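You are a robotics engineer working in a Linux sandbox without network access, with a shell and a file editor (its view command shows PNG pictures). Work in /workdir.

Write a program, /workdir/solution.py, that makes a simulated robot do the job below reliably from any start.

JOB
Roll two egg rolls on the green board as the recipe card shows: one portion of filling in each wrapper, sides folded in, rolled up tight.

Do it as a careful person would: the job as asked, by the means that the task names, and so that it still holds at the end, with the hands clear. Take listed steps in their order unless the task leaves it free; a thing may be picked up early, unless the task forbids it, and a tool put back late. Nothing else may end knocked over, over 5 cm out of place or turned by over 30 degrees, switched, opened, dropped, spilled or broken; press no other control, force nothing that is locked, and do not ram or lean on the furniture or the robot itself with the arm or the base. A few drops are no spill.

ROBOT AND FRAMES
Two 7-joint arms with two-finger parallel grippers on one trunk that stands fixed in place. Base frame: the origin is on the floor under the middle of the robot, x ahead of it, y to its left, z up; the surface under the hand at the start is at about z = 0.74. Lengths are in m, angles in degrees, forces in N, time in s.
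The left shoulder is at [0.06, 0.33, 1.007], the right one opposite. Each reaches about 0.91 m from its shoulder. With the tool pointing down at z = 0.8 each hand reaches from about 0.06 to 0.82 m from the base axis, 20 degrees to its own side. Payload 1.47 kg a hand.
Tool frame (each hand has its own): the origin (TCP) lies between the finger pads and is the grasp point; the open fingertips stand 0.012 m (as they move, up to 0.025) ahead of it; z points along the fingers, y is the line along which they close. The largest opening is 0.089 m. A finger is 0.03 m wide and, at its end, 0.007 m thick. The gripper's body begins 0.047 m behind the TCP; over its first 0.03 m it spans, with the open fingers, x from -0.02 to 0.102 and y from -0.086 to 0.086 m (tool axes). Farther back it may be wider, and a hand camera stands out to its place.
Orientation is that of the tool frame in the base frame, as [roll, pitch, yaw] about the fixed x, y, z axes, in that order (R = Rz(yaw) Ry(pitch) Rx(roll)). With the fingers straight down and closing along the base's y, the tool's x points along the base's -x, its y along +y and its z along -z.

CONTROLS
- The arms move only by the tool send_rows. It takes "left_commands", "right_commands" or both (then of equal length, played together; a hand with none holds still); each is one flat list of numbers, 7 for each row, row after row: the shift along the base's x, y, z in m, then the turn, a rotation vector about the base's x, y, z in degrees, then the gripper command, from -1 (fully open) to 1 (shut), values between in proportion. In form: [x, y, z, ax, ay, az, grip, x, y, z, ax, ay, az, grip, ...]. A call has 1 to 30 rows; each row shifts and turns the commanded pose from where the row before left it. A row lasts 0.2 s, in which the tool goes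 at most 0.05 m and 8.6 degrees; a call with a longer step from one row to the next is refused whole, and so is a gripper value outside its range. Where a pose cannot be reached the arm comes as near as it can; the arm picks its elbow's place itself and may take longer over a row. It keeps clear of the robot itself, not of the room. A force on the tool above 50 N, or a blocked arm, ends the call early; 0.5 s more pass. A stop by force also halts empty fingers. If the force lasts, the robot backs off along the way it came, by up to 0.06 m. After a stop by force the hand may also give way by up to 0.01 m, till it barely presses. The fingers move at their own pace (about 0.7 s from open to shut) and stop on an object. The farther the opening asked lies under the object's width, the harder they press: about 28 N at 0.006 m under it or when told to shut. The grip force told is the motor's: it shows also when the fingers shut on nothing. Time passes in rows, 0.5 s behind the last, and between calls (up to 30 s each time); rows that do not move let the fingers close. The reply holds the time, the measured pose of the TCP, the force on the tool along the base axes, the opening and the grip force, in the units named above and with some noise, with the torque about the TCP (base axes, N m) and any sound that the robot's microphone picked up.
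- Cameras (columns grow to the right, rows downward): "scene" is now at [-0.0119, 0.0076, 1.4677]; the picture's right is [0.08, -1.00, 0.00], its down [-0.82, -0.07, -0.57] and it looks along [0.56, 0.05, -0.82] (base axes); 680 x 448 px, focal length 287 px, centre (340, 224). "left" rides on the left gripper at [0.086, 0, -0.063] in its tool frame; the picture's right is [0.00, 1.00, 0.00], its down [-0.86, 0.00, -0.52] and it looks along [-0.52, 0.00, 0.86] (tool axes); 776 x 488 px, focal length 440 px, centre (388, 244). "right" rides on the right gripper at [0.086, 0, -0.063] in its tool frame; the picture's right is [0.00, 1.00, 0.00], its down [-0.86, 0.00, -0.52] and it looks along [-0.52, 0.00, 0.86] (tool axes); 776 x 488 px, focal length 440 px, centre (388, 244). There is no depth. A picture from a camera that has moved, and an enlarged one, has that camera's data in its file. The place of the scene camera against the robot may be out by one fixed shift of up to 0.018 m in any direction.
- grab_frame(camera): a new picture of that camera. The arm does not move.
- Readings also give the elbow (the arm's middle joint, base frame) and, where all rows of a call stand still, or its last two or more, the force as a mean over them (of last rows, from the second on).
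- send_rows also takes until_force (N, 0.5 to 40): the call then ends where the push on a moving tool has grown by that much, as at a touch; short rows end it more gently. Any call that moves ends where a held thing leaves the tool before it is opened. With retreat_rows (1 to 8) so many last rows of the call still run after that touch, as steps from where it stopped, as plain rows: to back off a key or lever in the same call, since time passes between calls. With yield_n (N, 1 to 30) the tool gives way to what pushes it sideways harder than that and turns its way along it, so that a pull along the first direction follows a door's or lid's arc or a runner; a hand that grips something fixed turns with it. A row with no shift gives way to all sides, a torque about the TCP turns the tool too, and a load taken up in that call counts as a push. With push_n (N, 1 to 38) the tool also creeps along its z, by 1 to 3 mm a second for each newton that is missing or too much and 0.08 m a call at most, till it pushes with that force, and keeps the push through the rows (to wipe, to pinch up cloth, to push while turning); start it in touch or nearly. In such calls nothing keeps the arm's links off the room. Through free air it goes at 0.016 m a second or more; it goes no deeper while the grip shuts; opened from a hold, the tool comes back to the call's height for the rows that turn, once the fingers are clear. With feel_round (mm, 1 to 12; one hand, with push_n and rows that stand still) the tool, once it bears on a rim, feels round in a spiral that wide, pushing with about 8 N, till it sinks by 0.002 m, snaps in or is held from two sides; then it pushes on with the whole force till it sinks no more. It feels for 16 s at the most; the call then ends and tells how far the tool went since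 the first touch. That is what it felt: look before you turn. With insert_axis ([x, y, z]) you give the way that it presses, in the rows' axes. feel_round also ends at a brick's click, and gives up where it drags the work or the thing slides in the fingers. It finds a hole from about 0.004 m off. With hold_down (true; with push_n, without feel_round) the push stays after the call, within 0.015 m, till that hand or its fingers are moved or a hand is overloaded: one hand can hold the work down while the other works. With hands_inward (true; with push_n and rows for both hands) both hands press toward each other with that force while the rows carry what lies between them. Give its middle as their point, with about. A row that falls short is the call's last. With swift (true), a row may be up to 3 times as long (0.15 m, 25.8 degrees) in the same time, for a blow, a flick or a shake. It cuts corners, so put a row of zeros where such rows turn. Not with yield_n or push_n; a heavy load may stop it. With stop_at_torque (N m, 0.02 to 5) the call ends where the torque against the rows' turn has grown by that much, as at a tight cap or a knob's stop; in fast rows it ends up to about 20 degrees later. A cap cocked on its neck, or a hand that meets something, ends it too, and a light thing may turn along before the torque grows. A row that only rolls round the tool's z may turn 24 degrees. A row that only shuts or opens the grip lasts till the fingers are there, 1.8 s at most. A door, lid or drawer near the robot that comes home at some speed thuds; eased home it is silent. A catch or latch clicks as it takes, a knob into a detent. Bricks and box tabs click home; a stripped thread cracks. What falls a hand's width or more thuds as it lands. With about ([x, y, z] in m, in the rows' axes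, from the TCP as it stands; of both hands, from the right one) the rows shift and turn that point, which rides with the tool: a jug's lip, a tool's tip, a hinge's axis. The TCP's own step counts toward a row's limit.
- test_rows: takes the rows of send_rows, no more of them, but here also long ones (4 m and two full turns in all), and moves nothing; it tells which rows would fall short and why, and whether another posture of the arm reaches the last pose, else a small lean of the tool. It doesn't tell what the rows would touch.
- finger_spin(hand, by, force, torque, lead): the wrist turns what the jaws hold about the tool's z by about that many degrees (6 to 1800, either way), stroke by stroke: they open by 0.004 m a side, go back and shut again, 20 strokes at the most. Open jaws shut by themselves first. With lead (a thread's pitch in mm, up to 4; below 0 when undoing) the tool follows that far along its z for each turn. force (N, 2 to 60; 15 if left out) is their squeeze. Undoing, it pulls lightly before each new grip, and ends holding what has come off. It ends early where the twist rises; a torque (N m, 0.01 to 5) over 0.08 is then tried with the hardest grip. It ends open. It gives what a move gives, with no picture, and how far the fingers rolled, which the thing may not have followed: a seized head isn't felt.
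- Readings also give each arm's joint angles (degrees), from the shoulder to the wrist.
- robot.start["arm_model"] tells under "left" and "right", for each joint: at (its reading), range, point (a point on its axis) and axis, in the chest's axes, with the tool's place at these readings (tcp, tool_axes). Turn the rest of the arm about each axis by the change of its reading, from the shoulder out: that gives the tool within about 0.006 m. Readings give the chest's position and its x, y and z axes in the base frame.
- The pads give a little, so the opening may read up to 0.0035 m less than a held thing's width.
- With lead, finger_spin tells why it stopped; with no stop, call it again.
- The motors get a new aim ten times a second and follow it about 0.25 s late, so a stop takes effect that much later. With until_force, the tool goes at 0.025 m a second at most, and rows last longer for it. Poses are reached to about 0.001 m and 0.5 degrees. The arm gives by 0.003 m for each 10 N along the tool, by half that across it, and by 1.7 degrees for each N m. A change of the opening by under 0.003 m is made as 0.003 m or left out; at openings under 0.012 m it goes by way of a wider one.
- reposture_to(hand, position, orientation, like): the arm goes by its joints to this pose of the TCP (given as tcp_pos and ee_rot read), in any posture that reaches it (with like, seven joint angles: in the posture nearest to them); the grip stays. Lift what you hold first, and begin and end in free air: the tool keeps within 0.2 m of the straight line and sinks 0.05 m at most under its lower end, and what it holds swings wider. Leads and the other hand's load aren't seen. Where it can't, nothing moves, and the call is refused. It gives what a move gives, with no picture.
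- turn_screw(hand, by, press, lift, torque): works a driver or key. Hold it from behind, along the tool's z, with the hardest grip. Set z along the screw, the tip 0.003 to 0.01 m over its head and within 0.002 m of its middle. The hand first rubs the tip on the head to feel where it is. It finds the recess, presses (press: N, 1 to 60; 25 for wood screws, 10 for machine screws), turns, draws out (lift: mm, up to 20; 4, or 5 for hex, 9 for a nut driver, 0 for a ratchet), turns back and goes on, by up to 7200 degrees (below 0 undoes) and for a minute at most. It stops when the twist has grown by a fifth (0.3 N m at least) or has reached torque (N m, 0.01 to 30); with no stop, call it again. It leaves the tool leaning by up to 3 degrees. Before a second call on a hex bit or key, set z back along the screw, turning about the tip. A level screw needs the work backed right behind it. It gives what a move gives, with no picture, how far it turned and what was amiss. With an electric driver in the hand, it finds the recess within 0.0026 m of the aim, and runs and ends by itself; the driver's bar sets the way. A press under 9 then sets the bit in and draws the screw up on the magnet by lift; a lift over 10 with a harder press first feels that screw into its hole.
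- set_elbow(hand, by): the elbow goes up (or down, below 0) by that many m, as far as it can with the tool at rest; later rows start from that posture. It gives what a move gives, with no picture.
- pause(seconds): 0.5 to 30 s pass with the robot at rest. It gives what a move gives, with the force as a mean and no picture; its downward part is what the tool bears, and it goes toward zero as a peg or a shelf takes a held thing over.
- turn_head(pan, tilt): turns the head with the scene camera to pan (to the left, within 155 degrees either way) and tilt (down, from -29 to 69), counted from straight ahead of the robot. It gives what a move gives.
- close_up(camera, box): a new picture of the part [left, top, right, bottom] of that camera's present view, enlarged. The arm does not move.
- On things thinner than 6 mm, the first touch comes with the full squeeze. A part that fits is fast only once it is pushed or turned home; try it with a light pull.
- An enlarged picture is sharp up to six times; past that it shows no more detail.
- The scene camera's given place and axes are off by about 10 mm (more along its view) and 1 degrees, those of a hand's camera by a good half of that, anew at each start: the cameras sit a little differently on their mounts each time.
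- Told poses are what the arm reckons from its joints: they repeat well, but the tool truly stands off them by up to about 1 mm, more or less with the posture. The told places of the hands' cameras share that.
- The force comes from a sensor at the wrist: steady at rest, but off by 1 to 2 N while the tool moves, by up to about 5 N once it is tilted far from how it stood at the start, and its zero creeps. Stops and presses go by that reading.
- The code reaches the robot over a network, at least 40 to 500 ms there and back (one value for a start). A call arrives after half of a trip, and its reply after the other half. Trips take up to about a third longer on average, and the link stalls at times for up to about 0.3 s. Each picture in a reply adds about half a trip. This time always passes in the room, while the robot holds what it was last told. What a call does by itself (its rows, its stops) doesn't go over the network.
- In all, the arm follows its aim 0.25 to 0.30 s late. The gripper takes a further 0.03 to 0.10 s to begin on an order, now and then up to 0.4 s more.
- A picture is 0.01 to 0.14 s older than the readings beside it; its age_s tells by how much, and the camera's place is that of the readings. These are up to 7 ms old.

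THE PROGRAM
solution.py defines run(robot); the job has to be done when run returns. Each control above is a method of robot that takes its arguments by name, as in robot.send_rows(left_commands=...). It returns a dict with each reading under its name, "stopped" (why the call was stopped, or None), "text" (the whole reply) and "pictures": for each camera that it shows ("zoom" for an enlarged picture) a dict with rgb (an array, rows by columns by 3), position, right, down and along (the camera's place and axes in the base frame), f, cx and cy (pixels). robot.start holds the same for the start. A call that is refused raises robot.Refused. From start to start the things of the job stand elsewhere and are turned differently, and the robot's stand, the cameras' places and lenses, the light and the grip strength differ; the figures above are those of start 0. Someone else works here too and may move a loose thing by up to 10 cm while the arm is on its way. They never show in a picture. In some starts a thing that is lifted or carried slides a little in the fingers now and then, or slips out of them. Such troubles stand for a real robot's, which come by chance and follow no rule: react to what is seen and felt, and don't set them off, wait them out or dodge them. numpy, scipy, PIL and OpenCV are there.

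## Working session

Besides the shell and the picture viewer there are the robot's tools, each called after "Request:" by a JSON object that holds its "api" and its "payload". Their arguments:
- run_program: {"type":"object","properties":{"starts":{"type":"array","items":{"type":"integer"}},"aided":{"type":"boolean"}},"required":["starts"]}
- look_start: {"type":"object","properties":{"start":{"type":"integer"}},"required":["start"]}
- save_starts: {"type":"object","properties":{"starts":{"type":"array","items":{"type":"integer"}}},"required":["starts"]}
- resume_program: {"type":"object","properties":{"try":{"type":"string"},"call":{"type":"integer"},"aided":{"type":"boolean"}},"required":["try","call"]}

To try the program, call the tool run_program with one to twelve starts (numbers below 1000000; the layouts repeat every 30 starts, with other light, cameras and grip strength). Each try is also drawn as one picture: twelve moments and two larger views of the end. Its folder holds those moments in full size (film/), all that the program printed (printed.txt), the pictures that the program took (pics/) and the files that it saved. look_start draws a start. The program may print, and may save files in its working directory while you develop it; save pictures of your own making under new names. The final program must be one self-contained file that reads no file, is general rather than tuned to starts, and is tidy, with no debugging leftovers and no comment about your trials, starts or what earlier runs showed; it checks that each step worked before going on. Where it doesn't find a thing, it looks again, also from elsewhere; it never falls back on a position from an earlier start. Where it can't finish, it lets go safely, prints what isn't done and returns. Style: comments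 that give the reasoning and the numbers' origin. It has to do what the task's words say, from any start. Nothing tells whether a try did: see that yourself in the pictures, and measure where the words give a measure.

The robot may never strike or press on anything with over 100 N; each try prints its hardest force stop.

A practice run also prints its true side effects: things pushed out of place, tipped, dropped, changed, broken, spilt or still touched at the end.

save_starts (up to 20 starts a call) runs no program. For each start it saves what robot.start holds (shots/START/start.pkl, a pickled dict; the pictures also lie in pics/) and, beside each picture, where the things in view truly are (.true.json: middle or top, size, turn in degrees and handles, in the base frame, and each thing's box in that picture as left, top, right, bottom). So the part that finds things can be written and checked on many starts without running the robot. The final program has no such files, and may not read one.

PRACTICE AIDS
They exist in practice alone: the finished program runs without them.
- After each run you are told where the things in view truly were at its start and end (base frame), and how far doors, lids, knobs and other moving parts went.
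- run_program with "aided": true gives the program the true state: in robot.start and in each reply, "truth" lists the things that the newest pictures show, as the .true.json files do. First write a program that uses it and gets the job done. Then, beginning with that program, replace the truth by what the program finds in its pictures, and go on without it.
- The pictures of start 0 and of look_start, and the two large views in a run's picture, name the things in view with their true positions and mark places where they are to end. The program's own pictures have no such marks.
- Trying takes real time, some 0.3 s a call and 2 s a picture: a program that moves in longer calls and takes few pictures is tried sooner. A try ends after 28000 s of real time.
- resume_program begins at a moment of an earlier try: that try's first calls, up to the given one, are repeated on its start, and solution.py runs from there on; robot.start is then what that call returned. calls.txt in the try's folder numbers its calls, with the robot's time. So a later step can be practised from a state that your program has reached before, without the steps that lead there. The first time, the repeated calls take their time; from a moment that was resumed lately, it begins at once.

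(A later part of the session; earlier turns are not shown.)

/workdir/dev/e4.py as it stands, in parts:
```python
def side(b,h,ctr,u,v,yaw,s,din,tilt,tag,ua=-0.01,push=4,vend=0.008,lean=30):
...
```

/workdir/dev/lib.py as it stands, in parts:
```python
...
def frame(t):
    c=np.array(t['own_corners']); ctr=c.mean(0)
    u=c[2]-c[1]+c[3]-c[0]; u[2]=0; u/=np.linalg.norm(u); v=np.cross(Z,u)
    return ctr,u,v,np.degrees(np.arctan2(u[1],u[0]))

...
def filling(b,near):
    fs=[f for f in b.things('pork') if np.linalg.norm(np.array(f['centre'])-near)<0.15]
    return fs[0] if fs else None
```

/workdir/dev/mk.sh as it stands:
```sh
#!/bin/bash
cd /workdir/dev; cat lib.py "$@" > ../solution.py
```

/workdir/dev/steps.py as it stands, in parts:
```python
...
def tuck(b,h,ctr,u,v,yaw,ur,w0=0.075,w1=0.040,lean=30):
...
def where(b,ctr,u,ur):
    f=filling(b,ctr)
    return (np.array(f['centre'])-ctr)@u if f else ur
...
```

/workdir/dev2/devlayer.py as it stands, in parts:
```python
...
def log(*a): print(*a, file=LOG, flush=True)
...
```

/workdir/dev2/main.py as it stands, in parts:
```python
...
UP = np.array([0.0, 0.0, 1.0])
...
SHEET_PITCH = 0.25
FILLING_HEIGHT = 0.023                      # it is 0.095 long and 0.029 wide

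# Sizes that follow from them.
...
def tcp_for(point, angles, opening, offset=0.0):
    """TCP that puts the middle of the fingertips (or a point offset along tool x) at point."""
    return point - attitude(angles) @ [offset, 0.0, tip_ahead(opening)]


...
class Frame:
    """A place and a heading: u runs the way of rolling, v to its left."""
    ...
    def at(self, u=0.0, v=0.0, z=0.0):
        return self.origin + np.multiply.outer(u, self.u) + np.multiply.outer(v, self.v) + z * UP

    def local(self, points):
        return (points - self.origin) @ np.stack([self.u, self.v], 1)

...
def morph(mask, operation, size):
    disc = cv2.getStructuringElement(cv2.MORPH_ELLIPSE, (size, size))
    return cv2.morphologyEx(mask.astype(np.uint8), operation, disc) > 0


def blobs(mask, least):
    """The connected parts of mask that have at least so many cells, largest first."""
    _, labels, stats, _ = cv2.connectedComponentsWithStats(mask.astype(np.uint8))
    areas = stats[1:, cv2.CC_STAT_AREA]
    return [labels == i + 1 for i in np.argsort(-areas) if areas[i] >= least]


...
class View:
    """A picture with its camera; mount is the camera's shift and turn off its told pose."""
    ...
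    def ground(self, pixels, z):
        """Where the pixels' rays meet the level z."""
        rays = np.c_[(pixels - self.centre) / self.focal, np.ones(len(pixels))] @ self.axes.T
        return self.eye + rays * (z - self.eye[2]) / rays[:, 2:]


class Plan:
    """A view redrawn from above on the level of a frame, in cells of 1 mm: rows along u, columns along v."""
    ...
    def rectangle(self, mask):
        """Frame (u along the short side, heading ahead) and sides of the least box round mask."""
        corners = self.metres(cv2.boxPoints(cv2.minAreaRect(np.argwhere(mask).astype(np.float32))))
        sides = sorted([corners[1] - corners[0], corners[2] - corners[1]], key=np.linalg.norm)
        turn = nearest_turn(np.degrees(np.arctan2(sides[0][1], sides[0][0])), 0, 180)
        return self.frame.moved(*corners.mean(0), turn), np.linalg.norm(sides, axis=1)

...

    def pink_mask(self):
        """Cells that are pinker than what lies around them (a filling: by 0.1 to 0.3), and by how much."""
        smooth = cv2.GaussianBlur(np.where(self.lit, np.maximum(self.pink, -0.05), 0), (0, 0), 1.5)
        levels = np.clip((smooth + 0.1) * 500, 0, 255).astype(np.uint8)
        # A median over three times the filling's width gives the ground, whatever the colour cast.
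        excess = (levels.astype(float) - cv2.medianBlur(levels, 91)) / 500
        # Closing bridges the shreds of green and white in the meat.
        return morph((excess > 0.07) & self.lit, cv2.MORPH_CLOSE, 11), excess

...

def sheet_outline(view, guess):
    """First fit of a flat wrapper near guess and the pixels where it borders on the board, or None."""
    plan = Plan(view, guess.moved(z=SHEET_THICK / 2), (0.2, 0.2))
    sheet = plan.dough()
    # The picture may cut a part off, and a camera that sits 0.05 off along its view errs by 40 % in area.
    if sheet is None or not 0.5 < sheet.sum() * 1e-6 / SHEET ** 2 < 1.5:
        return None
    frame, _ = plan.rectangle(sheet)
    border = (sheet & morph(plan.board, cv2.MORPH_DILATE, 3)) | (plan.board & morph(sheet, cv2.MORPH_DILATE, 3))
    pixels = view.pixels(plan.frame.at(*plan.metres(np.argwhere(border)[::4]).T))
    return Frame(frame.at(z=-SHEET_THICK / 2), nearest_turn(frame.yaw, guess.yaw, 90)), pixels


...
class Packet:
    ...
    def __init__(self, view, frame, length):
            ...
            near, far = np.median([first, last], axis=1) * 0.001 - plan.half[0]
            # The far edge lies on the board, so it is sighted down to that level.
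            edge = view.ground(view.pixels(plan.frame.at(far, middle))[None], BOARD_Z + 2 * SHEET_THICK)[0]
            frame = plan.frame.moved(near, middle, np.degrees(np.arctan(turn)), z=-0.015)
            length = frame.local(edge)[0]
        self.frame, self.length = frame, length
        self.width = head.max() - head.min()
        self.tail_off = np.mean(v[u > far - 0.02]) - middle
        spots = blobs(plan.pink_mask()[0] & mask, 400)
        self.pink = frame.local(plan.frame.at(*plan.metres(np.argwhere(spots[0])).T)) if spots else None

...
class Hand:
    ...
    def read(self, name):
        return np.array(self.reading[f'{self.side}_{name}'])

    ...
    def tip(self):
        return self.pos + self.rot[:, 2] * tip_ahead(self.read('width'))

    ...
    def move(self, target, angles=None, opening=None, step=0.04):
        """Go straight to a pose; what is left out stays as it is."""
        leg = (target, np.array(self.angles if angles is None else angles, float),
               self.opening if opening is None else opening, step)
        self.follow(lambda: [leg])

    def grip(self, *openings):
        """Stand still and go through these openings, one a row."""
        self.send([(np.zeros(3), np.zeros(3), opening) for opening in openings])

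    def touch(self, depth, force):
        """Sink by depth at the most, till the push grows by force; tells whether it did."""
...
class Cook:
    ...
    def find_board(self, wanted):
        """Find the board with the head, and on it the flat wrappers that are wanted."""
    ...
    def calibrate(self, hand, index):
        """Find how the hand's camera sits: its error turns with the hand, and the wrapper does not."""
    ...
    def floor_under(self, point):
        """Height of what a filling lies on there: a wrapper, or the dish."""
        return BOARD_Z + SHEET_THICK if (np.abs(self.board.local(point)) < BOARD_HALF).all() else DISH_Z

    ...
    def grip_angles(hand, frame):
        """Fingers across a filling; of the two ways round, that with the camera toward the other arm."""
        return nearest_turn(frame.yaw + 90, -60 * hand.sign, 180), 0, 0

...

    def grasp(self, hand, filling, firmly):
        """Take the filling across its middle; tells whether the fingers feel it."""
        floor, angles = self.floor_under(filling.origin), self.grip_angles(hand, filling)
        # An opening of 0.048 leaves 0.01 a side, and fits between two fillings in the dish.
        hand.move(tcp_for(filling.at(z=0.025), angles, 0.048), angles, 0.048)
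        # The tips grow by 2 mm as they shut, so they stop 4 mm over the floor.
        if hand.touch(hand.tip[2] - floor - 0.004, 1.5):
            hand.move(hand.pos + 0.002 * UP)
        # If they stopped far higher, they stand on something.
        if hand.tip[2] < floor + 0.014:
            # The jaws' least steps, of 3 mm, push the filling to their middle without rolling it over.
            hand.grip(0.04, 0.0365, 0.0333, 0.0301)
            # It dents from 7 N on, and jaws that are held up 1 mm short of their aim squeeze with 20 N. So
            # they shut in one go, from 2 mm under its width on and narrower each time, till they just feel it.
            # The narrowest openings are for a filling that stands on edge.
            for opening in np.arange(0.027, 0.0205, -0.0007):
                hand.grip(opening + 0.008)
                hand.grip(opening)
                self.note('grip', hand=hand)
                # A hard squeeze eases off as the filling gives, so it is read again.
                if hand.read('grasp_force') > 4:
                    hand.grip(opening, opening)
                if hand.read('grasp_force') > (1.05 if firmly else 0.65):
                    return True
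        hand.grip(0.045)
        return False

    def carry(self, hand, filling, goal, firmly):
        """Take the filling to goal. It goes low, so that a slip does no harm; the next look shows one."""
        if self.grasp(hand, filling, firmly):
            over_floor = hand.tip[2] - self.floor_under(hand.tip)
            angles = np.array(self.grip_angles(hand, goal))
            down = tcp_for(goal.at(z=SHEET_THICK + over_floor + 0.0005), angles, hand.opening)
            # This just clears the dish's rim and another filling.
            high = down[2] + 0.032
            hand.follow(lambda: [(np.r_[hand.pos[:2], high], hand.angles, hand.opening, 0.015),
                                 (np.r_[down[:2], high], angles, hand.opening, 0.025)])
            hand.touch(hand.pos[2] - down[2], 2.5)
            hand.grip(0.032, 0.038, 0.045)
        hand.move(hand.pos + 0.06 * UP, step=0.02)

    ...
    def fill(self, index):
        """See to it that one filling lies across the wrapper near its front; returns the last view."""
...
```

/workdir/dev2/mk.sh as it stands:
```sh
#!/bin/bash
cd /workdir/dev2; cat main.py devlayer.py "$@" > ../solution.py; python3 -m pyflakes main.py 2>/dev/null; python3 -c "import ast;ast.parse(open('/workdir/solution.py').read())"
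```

View /tmp/m.png

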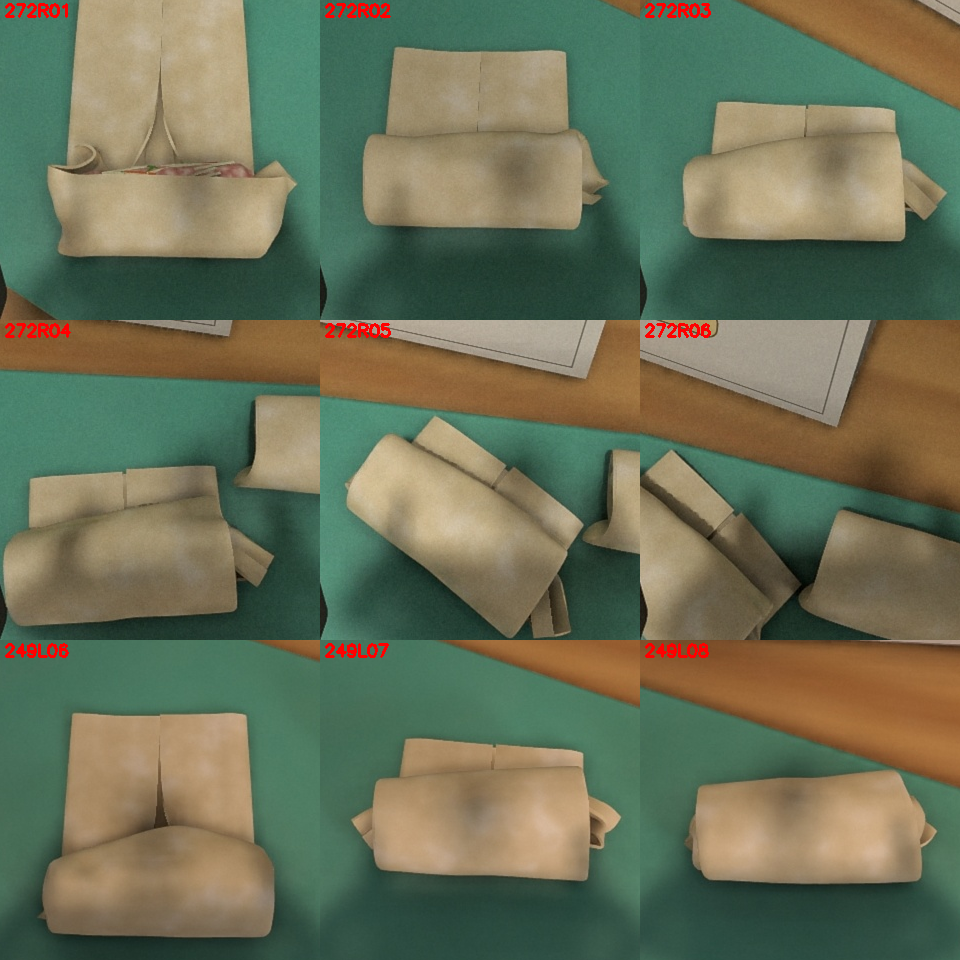

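```bash
cd /workdir/dev2; cat > reg.py <<'EOF'
import re,glob,sys
import numpy as np
rows=[]
for f in sorted(sum([glob.glob(f'/workdir/runs/{r}_start*/log.txt') for r in sys.argv[1:]],[])):
    L=open(f).read().split('\n')
    last=None; st=[]; hand='?'; tuck=None
    for l in L:
        if l.startswith('free'): hand=l.split()[2][0]
        t=re.match(r'tuck #\d+ height=(\S+) force=\[(.*)\]',l)
        if t: tuck=float(t[1]),float(t[2].split()[2])
        m=re.match(r'packet #(\d+) (\w+) at \[([-\d.]+), ([-\d.]+)\] yaw ([-\d.]+) L ([\d.]+) W ([\d.]+).*core \[([-\d.]+), ([-\d.]+)\] skew (\S+) tilt (\d+).*top ([\d.]+) open ([\d.]+) ears (.*)',l)
        if m:
            if len(st)>=5 and last and float(last[6])>0.185 and tuck and float(m[6])<0.18:
                p=re.search(r'pink \[(\S+), (\S+)\] n(\d+)',last[0])
                if p:
                    e0=np.array(eval(last[14])); e1=np.array(eval(m[14]))
                    rows.append((f.split('/')[3][:3]+' '+f.split('/')[3][9:]+last[2],dict(L=float(m[6]),W=float(m[7]),tilt=int(m[11]),ear1=np.abs(e1[:,1]).max(),earz1=e1[:,2].mean(),
                      core=float(last[8]),e=float(p[2])-0.012-float(last[8]),n=int(p[3]),near=float(last[3]),yaw=float(last[5]),hand=hand=='l',tk=tuck[0],tkF=tuck[1],t0=int(last[11]),L0=float(last[6]),W0=float(last[7]),
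                      earu=e0[:,0].mean(),earv=np.abs(e0[:,1]).mean(),earz=e0[:,2].mean(),earzmax=e0[:,2].max(),z0=st[0][0],N0=st[0][2],z1=st[1][0],N1=st[1][2],F1=st[1][1],z2=st[2][0],N2=st[2][2],F2=st[2][1],z3=st[3][0],F3=st[3][1],F4=st[4][1])))
            last=m; st=[]
        s=re.match(r'stroke #\d+ tcp (\S+) z (\S+) F (\S+) (\S+) (\S+) .*side (\S+)',l)
        if s: st.append((float(s[2]),float(s[3]),float(s[5]) or 1,float(s[6])))
print(len(rows))
K=list(rows[0][1]); A=np.array([[r[1][k] for k in K] for r in rows],float)
C=np.corrcoef(A.T)
for i,k in enumerate(K): print('%-7s mean %.4f sd %.4f  L %+.2f W %+.2f tilt %+.2f ear %+.2f'%(k,A[:,i].mean(),A[:,i].std(),*C[i,:4]))
for r in sorted(rows,key=lambda r:-r[1]['ear1'])[:12]: print(r[0],{k:round(float(r[1][k]),3) for k in ('L','W','tilt','ear1','core','e','near','earv','earz','z2','N2')})
EOF
python3 reg.py 092 093 095 099 106; diff <(grep -A3 'packet.length > 0.185:' main_v9.py) <(grep -A3 'packet.length > 0.185:' main.py)
```

```text
46
L       mean 0.1560 sd 0.0035  L +1.00 W +0.59 tilt -0.66 ear +0.38
W       mean 0.1191 sd 0.0044  L +0.59 W +1.00 tilt -0.67 ear +0.80
tilt    mean 170.5435 sd 9.2753  L -0.66 W -0.67 tilt +1.00 ear -0.64
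ear1    mean 0.0468 sd 0.0066  L +0.38 W +0.80 tilt -0.64 ear +1.00
earz1   mean 0.0089 sd 0.0020  L -0.10 W -0.14 tilt +0.09 ear -0.04
core    mean 0.0273 sd 0.0025  L -0.39 W -0.06 tilt +0.30 ear -0.10
e       mean 0.0001 sd 0.0012  L -0.20 W -0.07 tilt +0.23 ear -0.15
n       mean 940.2174 sd 67.5657  L -0.08 W +0.10 tilt -0.18 ear +0.15
near    mean -0.1278 sd 0.0107  L +0.26 W +0.13 tilt -0.12 ear +0.07
yaw     mean 9.3370 sd 12.8306  L +0.39 W +0.20 tilt -0.31 ear +0.23
hand    mean 0.6304 sd 0.4827  L -0.35 W +0.08 tilt +0.01 ear +0.14
tk      mean 0.0032 sd 0.0005  L -0.09 W -0.11 tilt +0.16 ear -0.14
tkF     mean 8.3543 sd 2.7607  L -0.05 W -0.27 tilt +0.19 ear -0.34
t0      mean 2.4130 sd 1.1717  L -0.18 W +0.04 tilt -0.08 ear +0.22
L0      mean 0.2095 sd 0.0024  L -0.09 W +0.10 tilt +0.14 ear +0.03
W0      mean 0.1051 sd 0.0009  L +0.05 W +0.13 tilt -0.06 ear +0.04
earu    mean -0.0262 sd 0.0018  L +0.56 W +0.22 tilt -0.32 ear +0.14
earv    mean 0.0272 sd 0.0027  L -0.26 W -0.02 tilt -0.12 ear +0.17
earz    mean 0.0336 sd 0.0016  L -0.09 W +0.05 tilt -0.13 ear +0.21
earzmax mean 0.0379 sd 0.0019  L +0.04 W -0.11 tilt +0.11 ear -0.16
z0      mean 0.0249 sd 0.0004  L +0.12 W -0.02 tilt +0.03 ear -0.21
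N0      mean 11.8065 sd 2.0325  L -0.04 W -0.10 tilt +0.22 ear -0.13
z1      mean 0.0261 sd 0.0004  L -0.11 W -0.36 tilt +0.20 ear -0.36
N1      mean 11.8804 sd 0.9686  L -0.05 W -0.04 tilt +0.15 ear -0.07
F1      mean -1.5261 sd 0.6901  L +0.42 W +0.23 tilt -0.42 ear +0.30
z2      mean 0.0242 sd 0.0018  L -0.63 W -0.60 tilt +0.66 ear -0.40
N2      mean 11.0239 sd 1.7930  L -0.33 W -0.20 tilt +0.26 ear +0.02
F2      mean 0.2978 sd 0.9752  L +0.12 W -0.27 tilt +0.22 ear -0.40
z3      mean 0.0152 sd 0.0008  L +0.25 W +0.16 tilt -0.26 ear +0.08
F3      mean -3.5935 sd 1.1545  L -0.22 W +0.01 tilt +0.29 ear -0.10
F4      mean -4.0565 sd 1.2567  L +0.25 W +0.43 tilt -0.29 ear +0.37
106 272L03 {'L': 0.162, 'W': 0.133, 'tilt': 142.0, 'ear1': 0.068, 'core': 0.028, 'e': -0.001, 'near': -0.128, 'earv': 0.028, 'earz': 0.035, 'z2': 0.023, 'N2': 13.5}
106 271L03 {'L': 0.156, 'W': 0.126, 'tilt': 169.0, 'ear1': 0.065, 'core': 0.026, 'e': 0.0, 'near': -0.129, 'earv': 0.028, 'earz': 0.035, 'z2': 0.026, 'N2': 14.6}
099 245R03 {'L': 0.158, 'W': 0.128, 'tilt': 149.0, 'ear1': 0.061, 'core': 0.026, 'e': -0.001, 'near': -0.129, 'earv': 0.029, 'earz': 0.035, 'z2': 0.021, 'N2': 7.4}
106 249L03 {'L': 0.165, 'W': 0.132, 'tilt': 159.0, 'ear1': 0.055, 'core': 0.026, 'e': 0.0, 'near': -0.133, 'earv': 0.028, 'earz': 0.035, 'z2': 0.019, 'N2': 6.6}
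099 248R03 {'L': 0.152, 'W': 0.12, 'tilt': 177.0, 'ear1': 0.054, 'core': 0.03, 'e': -0.001, 'near': -0.13, 'earv': 0.028, 'earz': 0.033, 'z2': 0.023, 'N2': 10.7}
099 251R03 {'L': 0.16, 'W': 0.119, 'tilt': 161.0, 'ear1': 0.054, 'core': 0.026, 'e': -0.001, 'near': -0.131, 'earv': 0.029, 'earz': 0.036, 'z2': 0.025, 'N2': 12.6}
106 246R03 {'L': 0.156, 'W': 0.126, 'tilt': 164.0, 'ear1': 0.054, 'core': 0.029, 'e': 0.001, 'near': -0.129, 'earv': 0.024, 'earz': 0.032, 'z2': 0.022, 'N2': 11.8}
106 246L03 {'L': 0.152, 'W': 0.118, 'tilt': 178.0, 'ear1': 0.053, 'core': 0.029, 'e': 0.0, 'near': -0.139, 'earv': 0.029, 'earz': 0.035, 'z2': 0.026, 'N2': 13.6}
099 252L03 {'L': 0.159, 'W': 0.12, 'tilt': 161.0, 'ear1': 0.05, 'core': 0.026, 'e': 0.001, 'near': -0.119, 'earv': 0.028, 'earz': 0.034, 'z2': 0.021, 'N2': 9.7}
099 253L03 {'L': 0.16, 'W': 0.117, 'tilt': 161.0, 'ear1': 0.05, 'core': 0.014, 'e': -0.001, 'near': -0.091, 'earv': 0.028, 'earz': 0.035, 'z2': 0.022, 'N2': 9.8}
099 277R03 {'L': 0.153, 'W': 0.118, 'tilt': 170.0, 'ear1': 0.05, 'core': 0.028, 'e': 0.0, 'near': -0.131, 'earv': 0.028, 'earz': 0.034, 'z2': 0.025, 'N2': 10.7}
106 273L03 {'L': 0.161, 'W': 0.123, 'tilt': 156.0, 'ear1': 0.05, 'core': 0.026, 'e': 0.001, 'near': -0.13, 'earv': 0.028, 'earz': 0.034, 'z2': 0.022, 'N2': 10.5}
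2c2
<             return self.stroke(hand, frame, 0.036, -0.002, 0.065, (8, 15), 0.002)
---
>             return self.stroke(hand, frame, 0.036, -0.002, 0.065, (8, 15), 0.002, force)
4c4
<             return self.stroke(hand, frame, 0.048, 0, 0.069, (12, 14), 0.0025)
---
>             return self.stroke(hand, frame, 0.048, 0, 0.069, (12, 14), 0.0025, force)
```

```bash
cd /workdir/dev2; python3 - <<'EOF'
s=open('main.py').read()
old=s[s.index("    def pink_mask(self):"):s.index("def sheet_outline(")]
new='''    def pink_mask(self, window):
        """Cells that are pinker than what lies around them (a filling: by 0.1 to 0.3), and by how much."""
        smooth = cv2.GaussianBlur(np.where(self.lit, np.maximum(self.pink, -0.05), 0), (0, 0), 1.5)
        levels = np.clip((smooth + 0.1) * 500, 0, 255).astype(np.uint8)
        # The median over a window of so many cells gives the ground, whatever the colour cast.
        excess = (levels.astype(float) - cv2.medianBlur(levels, window)) / 500
        # Closing bridges the shreds of green and white in the meat.
        return morph((excess > 0.07) & self.lit, cv2.MORPH_CLOSE, 11), excess

    def fillings(self):
        """Frames of all pink things of a filling's size, v along their length."""
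        # Even two fillings cover well under half of this window.
        mask, excess = self.pink_mask(121)
        parts, found = [], []
        for blob in blobs(morph(mask, cv2.MORPH_OPEN, 5), 1000):
            frame, (width, _) = self.rectangle(blob)
            if 1.9 < width / FILLING_WIDTH < 3:
                # Two that lie close beside each other run together.
                across = frame.local(self.frame.at(self.u, self.v))[..., 0]
                parts += [blob & (way * across > width / 2 - FILLING_WIDTH) for way in (-1, 1)]
            else:
                parts.append(blob)
        for part in parts:
            frame, (width, length) = self.rectangle(part)
            if 0.018 < width < 0.045 and 0.075 < length < 0.115 and np.percentile(excess[part], 85) > 0.12:
                found.append(frame)
        return found


'''
s=s.replace(old,new)
s=s.replace("        spots = blobs(plan.pink_mask()[0] & mask, 400)\n","        # This window is narrower than the packet, so the ground is the wrapper.\n        spots = blobs(plan.pink_mask(91)[0] & mask, 400)\n")
s=s.replace("FILLING_HEIGHT = 0.023                      # it is 0.095 long and 0.029 wide\n","FILLING_WIDTH = 0.029                       # it is 0.095 long\nFILLING_HEIGHT = 0.023\n")
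old=s[s.index("    def grasp(self, hand, filling, firmly):"):s.index("    def carry(self")]
new='''    def straddle(self, hand, filling):
        """Sink the fingers on both sides of the filling's middle; tells whether they got down."""
        floor, angles = self.floor_under(filling.origin), self.grip_angles(hand, filling)
        # An opening of 0.048 leaves 0.01 a side. With another filling close by, a finger feels for the gap.
        for aside in (0, 0.004, -0.004, 0.008, -0.008):
            hand.move(tcp_for(filling.at(u=aside, z=0.025), angles, 0.048), angles, 0.048)
            # The tips grow by 2 mm as they shut, so they stop 4 mm over the floor.
            if hand.touch(hand.tip[2] - floor - 0.004, 1.5):
                hand.move(hand.pos + 0.002 * UP)
            # If they stopped far higher, they stand on something.
            if hand.tip[2] < floor + 0.014:
                return True
        return False

    def grasp(self, hand, filling, firmly):
        """Take the filling across its middle; tells whether the fingers feel it."""
        if self.straddle(hand, filling):
'''+old[old.index("            # The jaws' least steps"):]
s=s.replace(old,new)
open('main.py','w').write(s)
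EOF
cat > t7.py <<'EOF'
import json,sys,glob,numpy as np,cv2
import main, main_v11
from multiprocessing import Pool
def load(f):
    p=json.load(open(f[:-4]+'.json')); p['rgb']=cv2.imread(f)[...,::-1]; return p
def job(f):
    p=load(f); out=[]
    for M in (main_v11,main):
        v=M.View(p)
        if 'scene' in f: pl=M.Plan(v,M.HEAD_PLAN,(0.42,0.65))
        else:
            c=v.ground(np.array([[388.,244.]]),0.76)[0]
            if p['along'][2]>-0.5: return f,[],[]
            pl=M.Plan(v,M.Frame(c,0),(0.2,0.2))
        out.append(sorted([np.r_[x.origin[:2],x.yaw] for x in pl.fillings()],key=lambda x:x[0]+x[1]))
    return f,*out
if __name__=='__main__':
    fs=sorted(glob.glob('/workdir/shots/*/pics/*scene.png'))
    for r in sys.argv[1:]:
        for d in glob.glob(f'/workdir/runs/{r}_start*'): fs+=sorted(glob.glob(d+'/pics/*.png'))[:26]
    D=[];n=0
    for f,a,b in Pool(4).map(job,fs):
        n+=len(a)
        if len(a)!=len(b): print(f[9:],len(a),len(b),np.round(a,3).tolist(),np.round(b,3).tolist())
        else: D+=[min((y-x for y in b),key=lambda d:np.abs(d[:2]).sum()) for x in a]
    D=np.array(D); print(len(fs),n,D.mean(0),D.std(0),np.abs(D).max(0))
EOF
nproc; time python3 t7.py 099 106 074 2>&1 | cut -c1-220
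cat > x_h.py <<'EOF'

class Short(DevCook):
    watch = False
    def work(s):
        s.find_board([0, 1]); s.calibrate(s.hands[0], 1); s.calibrate(s.hands[1], 0)
        s.fill(1); s.fill(0)
COOK = Short
EOF
./mk.sh x_h.py
```

```text
2
shots/97/pics/000_scene.png 1 2 [[0.485, -0.286, 11.634]] [[0.484, -0.286, 11.47], [0.553, -0.272, 11.56]]
runs/099_start244/pics/000_scene.png 1 2 [[0.641, -0.278, 15.524]] [[0.574, -0.297, 17.592], [0.642, -0.279, 15.524]]
runs/099_start270/pics/000_scene.png 3 2 [[0.175, -0.362, 1.548], [0.538, -0.233, 22.714], [0.601, -0.206, 23.703]] [[0.538, -0.233, 22.52], [0.601, -0.206, 24.341]]
runs/106_start250/pics/042_scene.png 1 2 [[0.502, -0.254, 6.089]] [[0.46, -0.248, 4.145], [0.502, -0.254, 4.145]]
runs/106_start250/pics/058_scene.png 1 2 [[0.502, -0.253, 5.404]] [[0.459, -0.248, 3.576], [0.502, -0.253, 3.522]]
runs/106_start250/pics/073_scene.png 1 2 [[0.502, -0.254, 5.262]] [[0.459, -0.248, 4.399], [0.502, -0.254, 4.456]]
runs/106_start250/pics/087_scene.png 1 2 [[0.502, -0.254, 5.477]] [[0.461, -0.247, 4.332], [0.502, -0.254, 7.224]]
runs/106_start250/pics/101_scene.png 1 2 [[0.502, -0.254, 5.332]] [[0.458, -0.248, 4.236], [0.502, -0.254, 4.236]]
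runs/106_start276/pics/000_scene.png 1 2 [[0.519, -0.213, -5.931]] [[0.519, -0.213, -6.429], [0.592, -0.22, -6.429]]
runs/106_start276/pics/005_scene.png 1 2 [[0.52, -0.212, -6.089]] [[0.52, -0.212, -6.009], [0.592, -0.219, -6.843]]
runs/106_start276/pics/080_scene.png 1 2 [[0.476, 0.303, -0.83]] [[0.591, -0.219, -5.194], [0.475, 0.303, -0.895]]
runs/106_start249/pics/079_right.png 1 2 [[0.578, -0.238, -18.034]] [[0.451, -0.354, 70.71], [0.578, -0.238, -18.034]]
647 392 [ 1.86334882e-05 -2.25981730e-05 -1.11090962e-01] [2.19597858e-04 2.24687342e-04 5.28716886e-01] [1.07552856e-03 3.57598066e-03 6.08972669e+00]
real	0m28.240s
user	0m50.146s
sys	0m4.641s
```

Request:
{"api": "resume_program", "payload": {"try": "106_start250", "call": 31, "aided": true}}

```text
start 250: the program ran to its end; ended at 483 s after 211 calls; force stops 0; side effects: none; picture: runs/108_start250/film.png
truly, at the start (base frame, m): square wrapper middle [0.398, 0.272, 0.753], its own corners [[0.299, 0.388, 0.753], [0.283, 0.173, 0.753], [0.497, 0.156, 0.753], [0.514, 0.371, 0.753]], 100% lying open; square wrapper middle [0.379, 0.023, 0.753], its own corners [[0.28, 0.138, 0.753], [0.263, -0.076, 0.753], [0.477, -0.093, 0.753], [0.494, 0.122, 0.753]], 100% lying open; pork filling portion middle [0.452, -0.261, 0.756], turned -84.0 degrees; pork filling portion middle [0.522, -0.254, 0.756], turned -84.0 degrees; square filling dish middle [0.487, -0.257, 0.746], turned -84.0 degrees; green rolling board middle [0.388, 0.147, 0.746], turned -94.0 degrees; recipe card middle [0.693, 0.191, 0.873], turned -86.0 degrees; mini egg roll middle [0.46, -0.51, 0.757], turned 0.0 degrees; mini egg roll middle [0.46, -0.562, 0.757], turned 0.0 degrees; mini egg roll middle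 [0.34, -0.51, 0.757], turned 0.0 degrees; mini egg roll middle [0.34, -0.562, 0.757], turned 0.0 degrees
truly, at the end (base frame, m): square wrapper middle [0.398, 0.272, 0.753], its own corners [[0.299, 0.388, 0.753], [0.283, 0.173, 0.753], [0.497, 0.156, 0.753], [0.514, 0.371, 0.753]], 100% lying open; square wrapper middle [0.379, 0.023, 0.753], its own corners [[0.28, 0.138, 0.753], [0.263, -0.076, 0.753], [0.477, -0.093, 0.753], [0.494, 0.122, 0.753]], 100% lying open; pork filling portion middle [0.317, 0.28, 0.765], turned -95.0 degrees; pork filling portion middle [0.298, 0.03, 0.765], turned -96.0 degrees; mini egg roll middle [0.34, -0.51, 0.757], turned 0.0 degrees; mini egg roll middle [0.34, -0.562, 0.757], turned 0.0 degrees; mini egg roll middle [0.34, -0.614, 0.757], turned 0.0 degrees; mini egg roll middle [0.34, -0.666, 0.757], turned 0.0 degrees; small baking sheet middle [0.4, -0.588, 0.745], turned -90.0 degrees; mini egg roll middle [0.46, -0.51, 0.757], turned 0.0 degrees; mini egg roll middle [0.46, -0.562, 0.757], turned 0.0 degrees; mini egg roll middle [0.46, -0.614, 0.757], turned 0.0 degrees; mini egg roll middle [0.46, -0.666, 0.757], turned 0.0 degrees; rack leg middle [0.33, -0.8, 0.783], turned -90.0 degrees; rack leg middle [0.33, -0.84, 0.783], turned -90.0 degrees; leg block middle [0.33, -0.86, 0.75], turned -90.0 degrees
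```

```bash
cd /workdir/dev2; cut -c1-130 ../runs/108_start250/log.txt | sed -n '12,200p' | grep -vE 'n=(10|1[89]|2[0-9]) - ' | head -150
```

```text
   .16 t=98.0 l n=11 - p=[0.2702, 0.5299, 1.02] F=[0.1, -0.1, -0.6] w=0.0888 g=0.0  
   .17 t=102.0 r n=17 - p=[0.3748, 0.0374, 0.9691] F=[0.2, -0.3, 0.1] w=0.0888 g=0.1  
   .19 t=105.2 r n=12 - p=[0.3764, 0.0292, 0.9694] F=[0.2, 0.1, 0.5] w=0.0888 g=0.1  
   .21 t=108.5 r n=13 - p=[0.3835, 0.0288, 0.9689] F=[0.0, -0.1, 0.3] w=0.0888 g=0.0  
calibrated #22 miss 0.0006 z 0.7520 err [-0.0012, -0.0002] mount [0.0031, 0.0039, -0.001, -0.0062, 0.0039, 0.0002]
sheet #25 miss 0.0005 z 0.7520 err [-0.0007, -0.0006]
   .27 t=122.3 r n=15 - p=[0.4792, -0.2403, 0.8547] F=[0.0, 0.1, 0.3] w=0.0888 g=0.1  
filling #28 err [-0.0012, 0.0002] yawerr 0.9 tilt 1
   .29 t=123.7 r n=3 - p=[0.4814, -0.2498, 0.8042] F=[0.0, 0.3, 0.1] w=0.0481 g=0.1  
   .30 t=126.5 r n=17 U p=[0.4818, -0.2504, 0.7873] F=[-0.5, -0.4, 1.0] w=0.0481 g=0.0 stopped in row 11 (right hand): the force o
   .31 t=127.3 r n=1 - p=[0.4804, -0.2504, 0.7896] F=[0.0, -0.1, 0.0] w=0.0481 g=0.1  
   .32 t=128.1 r n=1 - p=[0.4854, -0.2497, 0.8043] F=[-0.1, 0.0, 0.1] w=0.0481 g=0.2  
   .33 t=130.6 r n=17 U p=[0.4864, -0.2501, 0.7902] F=[0.1, 0.3, 0.4] w=0.0481 g=0.1 stopped in row 10 (right hand): the force on 
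   .34 t=131.4 r n=1 - p=[0.4863, -0.2499, 0.7923] F=[-0.4, -0.1, 0.2] w=0.0481 g=0.0  
   .35 t=132.2 r n=1 - p=[0.4766, -0.25, 0.8039] F=[0.2, -0.3, 0.2] w=0.0481 g=0.0  
   .36 t=135.7 r n=17 U p=[0.4771, -0.2499, 0.7818] F=[0.1, 0.0, 0.3] w=0.0481 g=0.0 stopped in row 14 (right hand): the force on 
   .37 t=136.5 r n=1 - p=[0.4777, -0.2499, 0.7839] F=[0.0, 0.0, 0.1] w=0.0481 g=0.0  
   .38 t=137.3 r n=1 - p=[0.4878, -0.2494, 0.8042] F=[-0.1, 0.0, 0.2] w=0.0481 g=0.0  
   .39 t=139.7 r n=17 U p=[0.488, -0.2494, 0.7908] F=[0.1, -0.1, 0.2] w=0.0481 g=0.1 stopped in row 9 (right hand): the force on t
   .40 t=140.5 r n=1 - p=[0.4888, -0.2489, 0.7928] F=[0.4, 0.0, 0.3] w=0.0481 g=0.0  
   .41 t=141.3 r n=1 - p=[0.4722, -0.2525, 0.8049] F=[0.0, -0.1, 0.8] w=0.0481 g=0.0  
   .42 t=145.0 r n=17 U p=[0.4722, -0.2521, 0.7789] F=[-0.1, -0.2, 0.4] w=0.0481 g=0.1 stopped in row 16 (right hand): the force o
   .43 t=145.8 r n=1 - p=[0.4725, -0.2519, 0.7805] F=[0.1, -0.1, 0.6] w=0.0481 g=0.0  
   .44 t=147.5 r n=4 - p=[0.4727, -0.2519, 0.7807] F=[0.2, -0.1, 0.5] w=0.0296 g=0.1  
   .45 t=148.5 r n=1 - p=[0.4727, -0.2519, 0.7807] F=[-0.1, -0.1, 0.2] w=0.0349 g=0.1  
   .46 t=149.5 r n=1 - p=[0.4727, -0.2519, 0.7807] F=[0.0, 0.1, 0.4] w=0.0273 g=0.4  
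grip #46 w 0.0273 g 0.4
   .47 t=150.5 r n=1 - p=[0.4727, -0.2519, 0.7807] F=[0.1, -0.1, 0.3] w=0.034 g=0.1  
   .48 t=151.6 r n=1 - p=[0.4727, -0.2519, 0.7806] F=[0.3, -0.1, 0.5] w=0.0265 g=1.3  
grip #48 w 0.0265 g 1.3
   .51 t=162.0 r n=16 U p=[0.3178, 0.2793, 0.7905] F=[0.3, 0.0, 0.1] w=0.026 g=0.1  
   .52 t=163.4 r n=3 - p=[0.3178, 0.2793, 0.7906] F=[0.2, 0.2, 0.2] w=0.0447 g=0.1  
   .53 t=164.8 r n=4 - p=[0.3179, 0.2796, 0.85] F=[-0.1, 0.1, 0.1] w=0.0447 g=0.0  
sheet #56 miss 0.0005 z 0.7520 err [-0.0007, -0.0011]
   .59 t=180.3 r n=15 - p=[0.4738, -0.2399, 0.8556] F=[0.2, -0.5, 0.4] w=0.0871 g=0.1  
filling #60 err [-0.0011, 0.0007] yawerr -2.2 tilt 1
   .61 t=181.7 r n=3 - p=[0.4731, -0.2521, 0.8042] F=[0.4, -0.1, 0.5] w=0.0483 g=0.0  
   .62 t=185.4 r n=17 U p=[0.4735, -0.2516, 0.7788] F=[0.1, 0.1, 0.3] w=0.0483 g=0.1 stopped in row 16 (right hand): the force on 
   .63 t=186.2 r n=1 - p=[0.4736, -0.2519, 0.7809] F=[0.5, -0.5, 0.5] w=0.0483 g=0.0  
   .64 t=187.8 r n=4 - p=[0.4735, -0.2516, 0.7808] F=[0.3, -0.2, 0.2] w=0.03 g=0.0  
   .65 t=188.9 r n=1 - p=[0.4735, -0.2516, 0.7808] F=[0.4, -0.3, 0.4] w=0.0353 g=0.2  
   .66 t=189.9 r n=1 - p=[0.4735, -0.2516, 0.7808] F=[0.3, -0.3, 0.3] w=0.0273 g=0.3  
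grip #66 w 0.0273 g 0.3
   .67 t=190.9 r n=1 - p=[0.4735, -0.2516, 0.7808] F=[0.3, -0.3, 0.6] w=0.0344 g=0.0  
   .68 t=191.9 r n=1 - p=[0.4735, -0.2516, 0.7807] F=[0.1, -0.1, 0.6] w=0.0269 g=0.7  
grip #68 w 0.0269 g 0.7
   .70 t=203.3 r n=16 U p=[0.3198, 0.279, 0.7903] F=[0.2, -0.5, 0.5] w=0.0265 g=0.0  
   .71 t=205.2 r n=3 - p=[0.3196, 0.279, 0.7904] F=[0.2, -0.5, 0.4] w=0.0451 g=0.0  
   .72 t=206.6 r n=4 - p=[0.3196, 0.2793, 0.8499] F=[-0.3, -0.2, 0.1] w=0.0451 g=0.2  
sheet #75 miss 0.0005 z 0.7520 err [-0.0007, 0.0004]
   .78 t=222.2 r n=16 - p=[0.4747, -0.24, 0.8544] F=[0.3, -0.2, 0.1] w=0.0867 g=0.0  
filling #79 err [-0.0011, 0.0013] yawerr -1.9 tilt 1
   .80 t=223.6 r n=3 - p=[0.4741, -0.2515, 0.8044] F=[0.0, -0.1, 0.3] w=0.0477 g=0.0  
   .81 t=227.3 r n=17 U p=[0.4747, -0.2515, 0.7787] F=[0.1, 0.0, 0.2] w=0.0477 g=0.0 stopped in row 16 (right hand): the force on 
   .82 t=228.1 r n=1 - p=[0.4745, -0.2512, 0.7808] F=[-0.2, -0.1, 0.2] w=0.0477 g=0.0  
   .83 t=229.7 r n=4 - p=[0.4746, -0.2513, 0.7808] F=[-0.2, -0.2, 0.0] w=0.0304 g=0.1  
   .84 t=230.7 r n=1 - p=[0.4746, -0.2513, 0.7808] F=[-0.2, -0.1, 0.1] w=0.0357 g=0.1  
   .85 t=231.8 r n=1 - p=[0.4746, -0.2512, 0.7808] F=[-0.2, 0.0, 0.3] w=0.0275 g=0.4  
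grip #85 w 0.0275 g 0.4
   .86 t=232.8 r n=1 - p=[0.4746, -0.2513, 0.7808] F=[-0.1, -0.2, 0.1] w=0.0349 g=0.1  
   .87 t=234.4 r n=1 - p=[0.4746, -0.2513, 0.7805] F=[0.0, 0.0, 0.2] w=0.0265 g=0.0 stopped in row 1 (right hand): the held thing 
grip #87 w 0.0265 g 0.0
   .88 t=235.4 r n=1 - p=[0.4746, -0.2513, 0.7805] F=[-0.2, -0.1, 0.3] w=0.0332 g=0.1  
   .89 t=236.5 r n=1 - p=[0.4746, -0.2513, 0.7805] F=[-0.2, -0.2, -0.2] w=0.0256 g=1.0  
grip #89 w 0.0256 g 1.0
   .90 t=237.5 r n=1 - p=[0.4746, -0.2513, 0.7805] F=[-0.2, 0.0, 0.3] w=0.0323 g=0.0  
   .91 t=238.5 r n=1 - p=[0.4746, -0.2513, 0.7804] F=[-0.1, 0.0, 0.2] w=0.0252 g=0.3  
grip #91 w 0.0252 g 0.3
   .92 t=239.5 r n=1 - p=[0.4746, -0.2513, 0.7804] F=[0.0, -0.3, 0.0] w=0.0319 g=0.1  
   .93 t=240.6 r n=1 - p=[0.4745, -0.2514, 0.7803] F=[-0.2, -0.1, 0.3] w=0.0248 g=2.2  
grip #93 w 0.0248 g 2.2
   .96 t=250.9 r n=16 U p=[0.3185, 0.2782, 0.7898] F=[0.1, -0.3, 0.3] w=0.0239 g=0.0  
   .97 t=252.3 r n=3 - p=[0.3186, 0.2781, 0.7897] F=[0.0, -0.3, 0.3] w=0.0447 g=0.0  
   .98 t=253.6 r n=3 - p=[0.3177, 0.2774, 0.8496] F=[-0.3, -0.2, 0.7] w=0.0447 g=0.1  
sheet #101 miss 0.0005 z 0.7520 err [-0.0007, -0.0]
   .104 t=269.1 r n=16 - p=[0.4742, -0.2399, 0.8553] F=[-0.3, -0.3, 0.3] w=0.0888 g=0.1  
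filling #105 err [-0.0006, 0.001] yawerr -0.2 tilt 1
   .106 t=270.5 r n=3 - p=[0.4748, -0.2516, 0.8045] F=[0.3, -0.4, 0.4] w=0.0481 g=0.0  
   .107 t=274.2 r n=17 U p=[0.4749, -0.251, 0.7785] F=[0.1, -0.3, 0.2] w=0.0481 g=0.0 stopped in row 16 (right hand): the force on
   .108 t=275.1 r n=1 - p=[0.4752, -0.2513, 0.7808] F=[0.1, -0.2, 0.0] w=0.0481 g=0.0  
   .109 t=276.7 r n=4 - p=[0.4751, -0.2512, 0.7807] F=[0.1, -0.5, -0.1] w=0.03 g=0.1  
   .110 t=277.7 r n=1 - p=[0.4751, -0.2512, 0.7807] F=[0.0, -0.3, 0.2] w=0.0349 g=0.0  
   .111 t=278.7 r n=1 - p=[0.4751, -0.2512, 0.7807] F=[0.2, -0.4, 0.1] w=0.0269 g=0.0  
grip #111 w 0.0269 g 0.0
   .112 t=279.7 r n=1 - p=[0.4751, -0.2512, 0.7807] F=[0.1, -0.3, -0.1] w=0.034 g=0.1  
   .113 t=280.8 r n=1 - p=[0.4751, -0.2512, 0.7807] F=[0.2, -0.3, -0.1] w=0.026 g=0.1  
grip #113 w 0.026 g 0.1
   .114 t=281.8 r n=1 - p=[0.4751, -0.2512, 0.7807] F=[0.1, -0.5, 0.0] w=0.0332 g=0.1  
   .115 t=282.8 r n=1 - p=[0.4751, -0.2512, 0.7806] F=[0.2, -0.2, -0.3] w=0.0256 g=1.0  
grip #115 w 0.0256 g 1.0
   .116 t=283.8 r n=1 - p=[0.4751, -0.2512, 0.7806] F=[0.1, -0.4, 0.1] w=0.0323 g=0.1  
   .117 t=284.8 r n=1 - p=[0.4751, -0.2512, 0.7805] F=[0.2, -0.2, -0.1] w=0.0248 g=0.9  
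grip #117 w 0.0248 g 0.9
   .118 t=285.8 r n=1 - p=[0.4751, -0.2512, 0.7805] F=[0.1, -0.6, -0.1] w=0.0315 g=0.1  
   .119 t=286.9 r n=1 - p=[0.4751, -0.2512, 0.7803] F=[0.1, -0.2, -0.2] w=0.0244 g=1.7  
grip #119 w 0.0244 g 1.7
   .122 t=297.2 r n=16 U p=[0.318, 0.2781, 0.789] F=[0.2, 0.2, 0.0] w=0.0235 g=0.2  
   .123 t=299.0 r n=3 - p=[0.318, 0.2781, 0.7892] F=[0.1, 0.0, 0.0] w=0.0447 g=0.0  
   .124 t=300.2 r n=3 - p=[0.3182, 0.2779, 0.8495] F=[0.3, -0.5, 0.1] w=0.0447 g=0.0  
sheet #127 miss 0.0005 z 0.7520 err [-0.0007, 0.0004]
   .130 t=315.6 r n=15 - p=[0.4764, -0.2391, 0.8554] F=[-0.5, -0.5, 0.5] w=0.0871 g=0.1  
filling #131 err [-0.0012, 0.0008] yawerr -0.7 tilt 1
   .132 t=317.2 r n=3 - p=[0.4744, -0.2499, 0.8047] F=[0.2, 0.0, 0.3] w=0.0481 g=0.1  
   .133 t=321.0 r n=17 U p=[0.4756, -0.251, 0.7785] F=[-0.2, -0.6, 0.1] w=0.0481 g=0.1 stopped in row 16 (right hand): the force o
   .134 t=321.8 r n=1 - p=[0.4758, -0.2508, 0.7809] F=[0.1, 0.1, 0.3] w=0.0481 g=0.0  
   .135 t=323.4 r n=4 - p=[0.4754, -0.2503, 0.7807] F=[-0.5, -0.1, 0.2] w=0.0296 g=0.1  
   .136 t=324.4 r n=1 - p=[0.4755, -0.2504, 0.7807] F=[-0.3, -0.3, 0.1] w=0.0349 g=0.1  
   .137 t=325.4 r n=1 - p=[0.4755, -0.2504, 0.7807] F=[-0.3, -0.2, 0.1] w=0.0269 g=0.1  
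grip #137 w 0.0269 g 0.1
   .138 t=326.5 r n=1 - p=[0.4755, -0.2504, 0.7807] F=[-0.3, -0.3, 0.0] w=0.0336 g=0.1  
   .139 t=327.5 r n=1 - p=[0.4755, -0.2504, 0.7807] F=[-0.2, -0.2, 0.1] w=0.026 g=0.6  
grip #139 w 0.026 g 0.6
   .140 t=328.5 r n=1 - p=[0.4755, -0.2504, 0.7807] F=[-0.3, -0.3, 0.2] w=0.034 g=0.0  
   .141 t=329.5 r n=1 - p=[0.4754, -0.2504, 0.7807] F=[-0.4, -0.1, 0.0] w=0.0265 g=1.1  
grip #141 w 0.0265 g 1.1
   .143 t=339.7 r n=17 U p=[0.3192, 0.2788, 0.79] F=[0.1, -0.5, 0.1] w=0.026 g=0.0  
   .144 t=340.9 r n=3 - p=[0.3192, 0.2788, 0.79] F=[0.2, -0.4, 0.2] w=0.0451 g=0.1  
   .145 t=342.4 r n=4 - p=[0.3188, 0.2785, 0.8504] F=[0.4, -0.6, 0.0] w=0.0451 g=0.0  
sheet #148 miss 0.0005 z 0.7520 err [-0.0006, -0.0011]
   .151 t=357.8 r n=16 - p=[0.4778, -0.241, 0.8552] F=[-0.3, -0.2, 0.5] w=0.0888 g=0.1  
filling #152 err [-0.0016, 0.0007] yawerr -1.7 tilt 1
   .153 t=359.2 r n=3 - p=[0.4763, -0.2508, 0.8041] F=[0.3, -0.5, 0.2] w=0.0483 g=0.0  
   .154 t=363.1 r n=17 U p=[0.477, -0.2504, 0.7778] F=[-0.1, -0.4, 0.3] w=0.0483 g=0.1 stopped in row 16 (right hand): the force o
   .155 t=363.9 r n=1 - p=[0.4769, -0.2506, 0.7797] F=[-0.1, -0.1, -0.1] w=0.0483 g=0.1  
   .156 t=365.5 r n=4 - p=[0.477, -0.2506, 0.7796] F=[0.0, 0.0, 0.1] w=0.03 g=0.1  
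   .157 t=366.5 r n=1 - p=[0.477, -0.2506, 0.7796] F=[0.0, -0.1, -0.2] w=0.0353 g=0.0  
   .158 t=367.5 r n=1 - p=[0.4769, -0.2506, 0.7797] F=[-0.2, -0.1, 0.2] w=0.0273 g=0.0  
grip #158 w 0.0273 g 0.0
   .159 t=368.6 r n=1 - p=[0.477, -0.2506, 0.7796] F=[-0.3, 0.0, -0.1] w=0.034 g=0.1  
   .160 t=369.6 r n=1 - p=[0.477, -0.2506, 0.7796] F=[0.0, 0.1, 0.0] w=0.0265 g=1.2  
grip #160 w 0.0265 g 1.2
   .162 t=381.2 r n=17 U p=[0.3178, 0.2806, 0.7887] F=[-0.1, -0.4, 0.3] w=0.026 g=0.1  
   .163 t=382.6 r n=3 - p=[0.3181, 0.2806, 0.7888] F=[-0.1, -0.5, 0.4] w=0.0451 g=0.1  
   .164 t=384.0 r n=4 - p=[0.3181, 0.2806, 0.8487] F=[0.3, -0.2, 0.4] w=0.0451 g=0.1  
sheet #167 miss 0.0005 z 0.7520 err [-0.0006, 0.0004]
   .170 t=399.7 r n=16 - p=[0.4766, -0.2384, 0.8555] F=[0.0, -0.4, 0.3] w=0.0871 g=0.0  
filling #171 err [-0.0006, 0.0018] yawerr -0.5 tilt 1
   .172 t=401.1 r n=3 - p=[0.4755, -0.2514, 0.8045] F=[0.5, -0.4, 0.2] w=0.0481 g=0.0  
   .173 t=405.1 r n=17 U p=[0.4751, -0.2515, 0.7717] F=[-0.2, -0.6, 0.6] w=0.0481 g=0.0  
   .174 t=406.7 r n=4 - p=[0.4758, -0.2513, 0.7719] F=[-0.3, -0.3, 0.2] w=0.03 g=0.0  
   .175 t=407.7 r n=1 - p=[0.4758, -0.2513, 0.7719] F=[-0.1, -0.2, 0.3] w=0.0349 g=0.1  
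   .176 t=408.8 r n=1 - p=[0.4758, -0.2513, 0.7719] F=[-0.1, -0.5, 0.3] w=0.0273 g=0.0  
grip #176 w 0.0273 g 0.0
   .177 t=409.8 r n=1 - p=[0.4758, -0.2513, 0.7719] F=[0.0, -0.5, 0.3] w=0.034 g=0.1  
   .178 t=410.8 r n=1 - p=[0.4758, -0.2513, 0.7719] F=[-0.2, -0.5, 0.1] w=0.0265 g=0.7  
grip #178 w 0.0265 g 0.7
   .179 t=411.8 r n=1 - p=[0.4758, -0.2513, 0.7719] F=[-0.1, -0.5, 0.3] w=0.0332 g=0.1  
   .180 t=412.8 r n=1 - p=[0.4758, -0.2513, 0.7719] F=[0.0, -0.7, 0.5] w=0.0256 g=0.3  
grip #180 w 0.0256 g 0.3
   .181 t=413.9 r n=1 - p=[0.4758, -0.2513, 0.7719] F=[-0.1, -0.5, 0.4] w=0.0323 g=0.1  
```

```bash
cd /workdir/dev2; python3 - <<'EOF'
s=open('main.py').read()
old=s[s.index("    def straddle(self"):s.index("            # It dents from 7 N on")]
new='''    def straddle(self, hand, filling):
        """Sink the fingers on both sides of the filling and close in on it; tells whether they got down."""
        floor, angles = self.floor_under(filling.origin), self.grip_angles(hand, filling)

        def sink(clearance):
            if hand.touch(hand.tip[2] - floor - clearance, 1.5):
                hand.move(hand.pos + 0.002 * UP)
            return hand.tip[2] - floor

        # An opening of 0.048 leaves 0.01 a side. With another filling close by, a finger feels for the gap.
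        for aside in (0, 0.007, -0.007):
            hand.move(tcp_for(filling.at(u=aside, z=0.025), angles, 0.048), angles, 0.048)
            # The tips grow by 2 mm as they shut, so they stop 4 mm over the floor.
            height = sink(0.004)
            if height < FILLING_HEIGHT - 0.003:
                # The jaws' least steps, of 3 mm, push the filling to their middle without rolling it over.
                hand.grip(0.04, 0.0365, 0.0333)
                # That frees a finger that was held up. The tips have to get under the filling's widest part.
                if height < 0.008 or sink(0.003) < 0.0105:
                    return True
        return False

    def grasp(self, hand, filling, firmly):
        """Take the filling across its middle; tells whether the fingers feel it."""
        if self.straddle(hand, filling):
            hand.grip(0.0301)
'''
s=s.replace(old,new)
open('main.py','w').write(s)
EOF
./mk.sh x_h.py; grep -h ' U p=' ../runs/106_start2[0-47]*/log.txt | grep 'w=0.04[78]' | awk '{print $9, $NF=="" ? "" : $15}' | sed -E 's/\].*//' | sort | uniq -c | sort -k2 | head -40
```

```text
      6 F=[-0.1, 
      2 F=[-0.2, 
      2 F=[-0.3, 
      1 F=[-0.6, 
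      1 F=[-0.7, 
      4 F=[0.0, 
      5 F=[0.1, 
      3 F=[0.2, 
      3 F=[0.3, 
      1 F=[0.5, 
      2 F=[0.7, 
```

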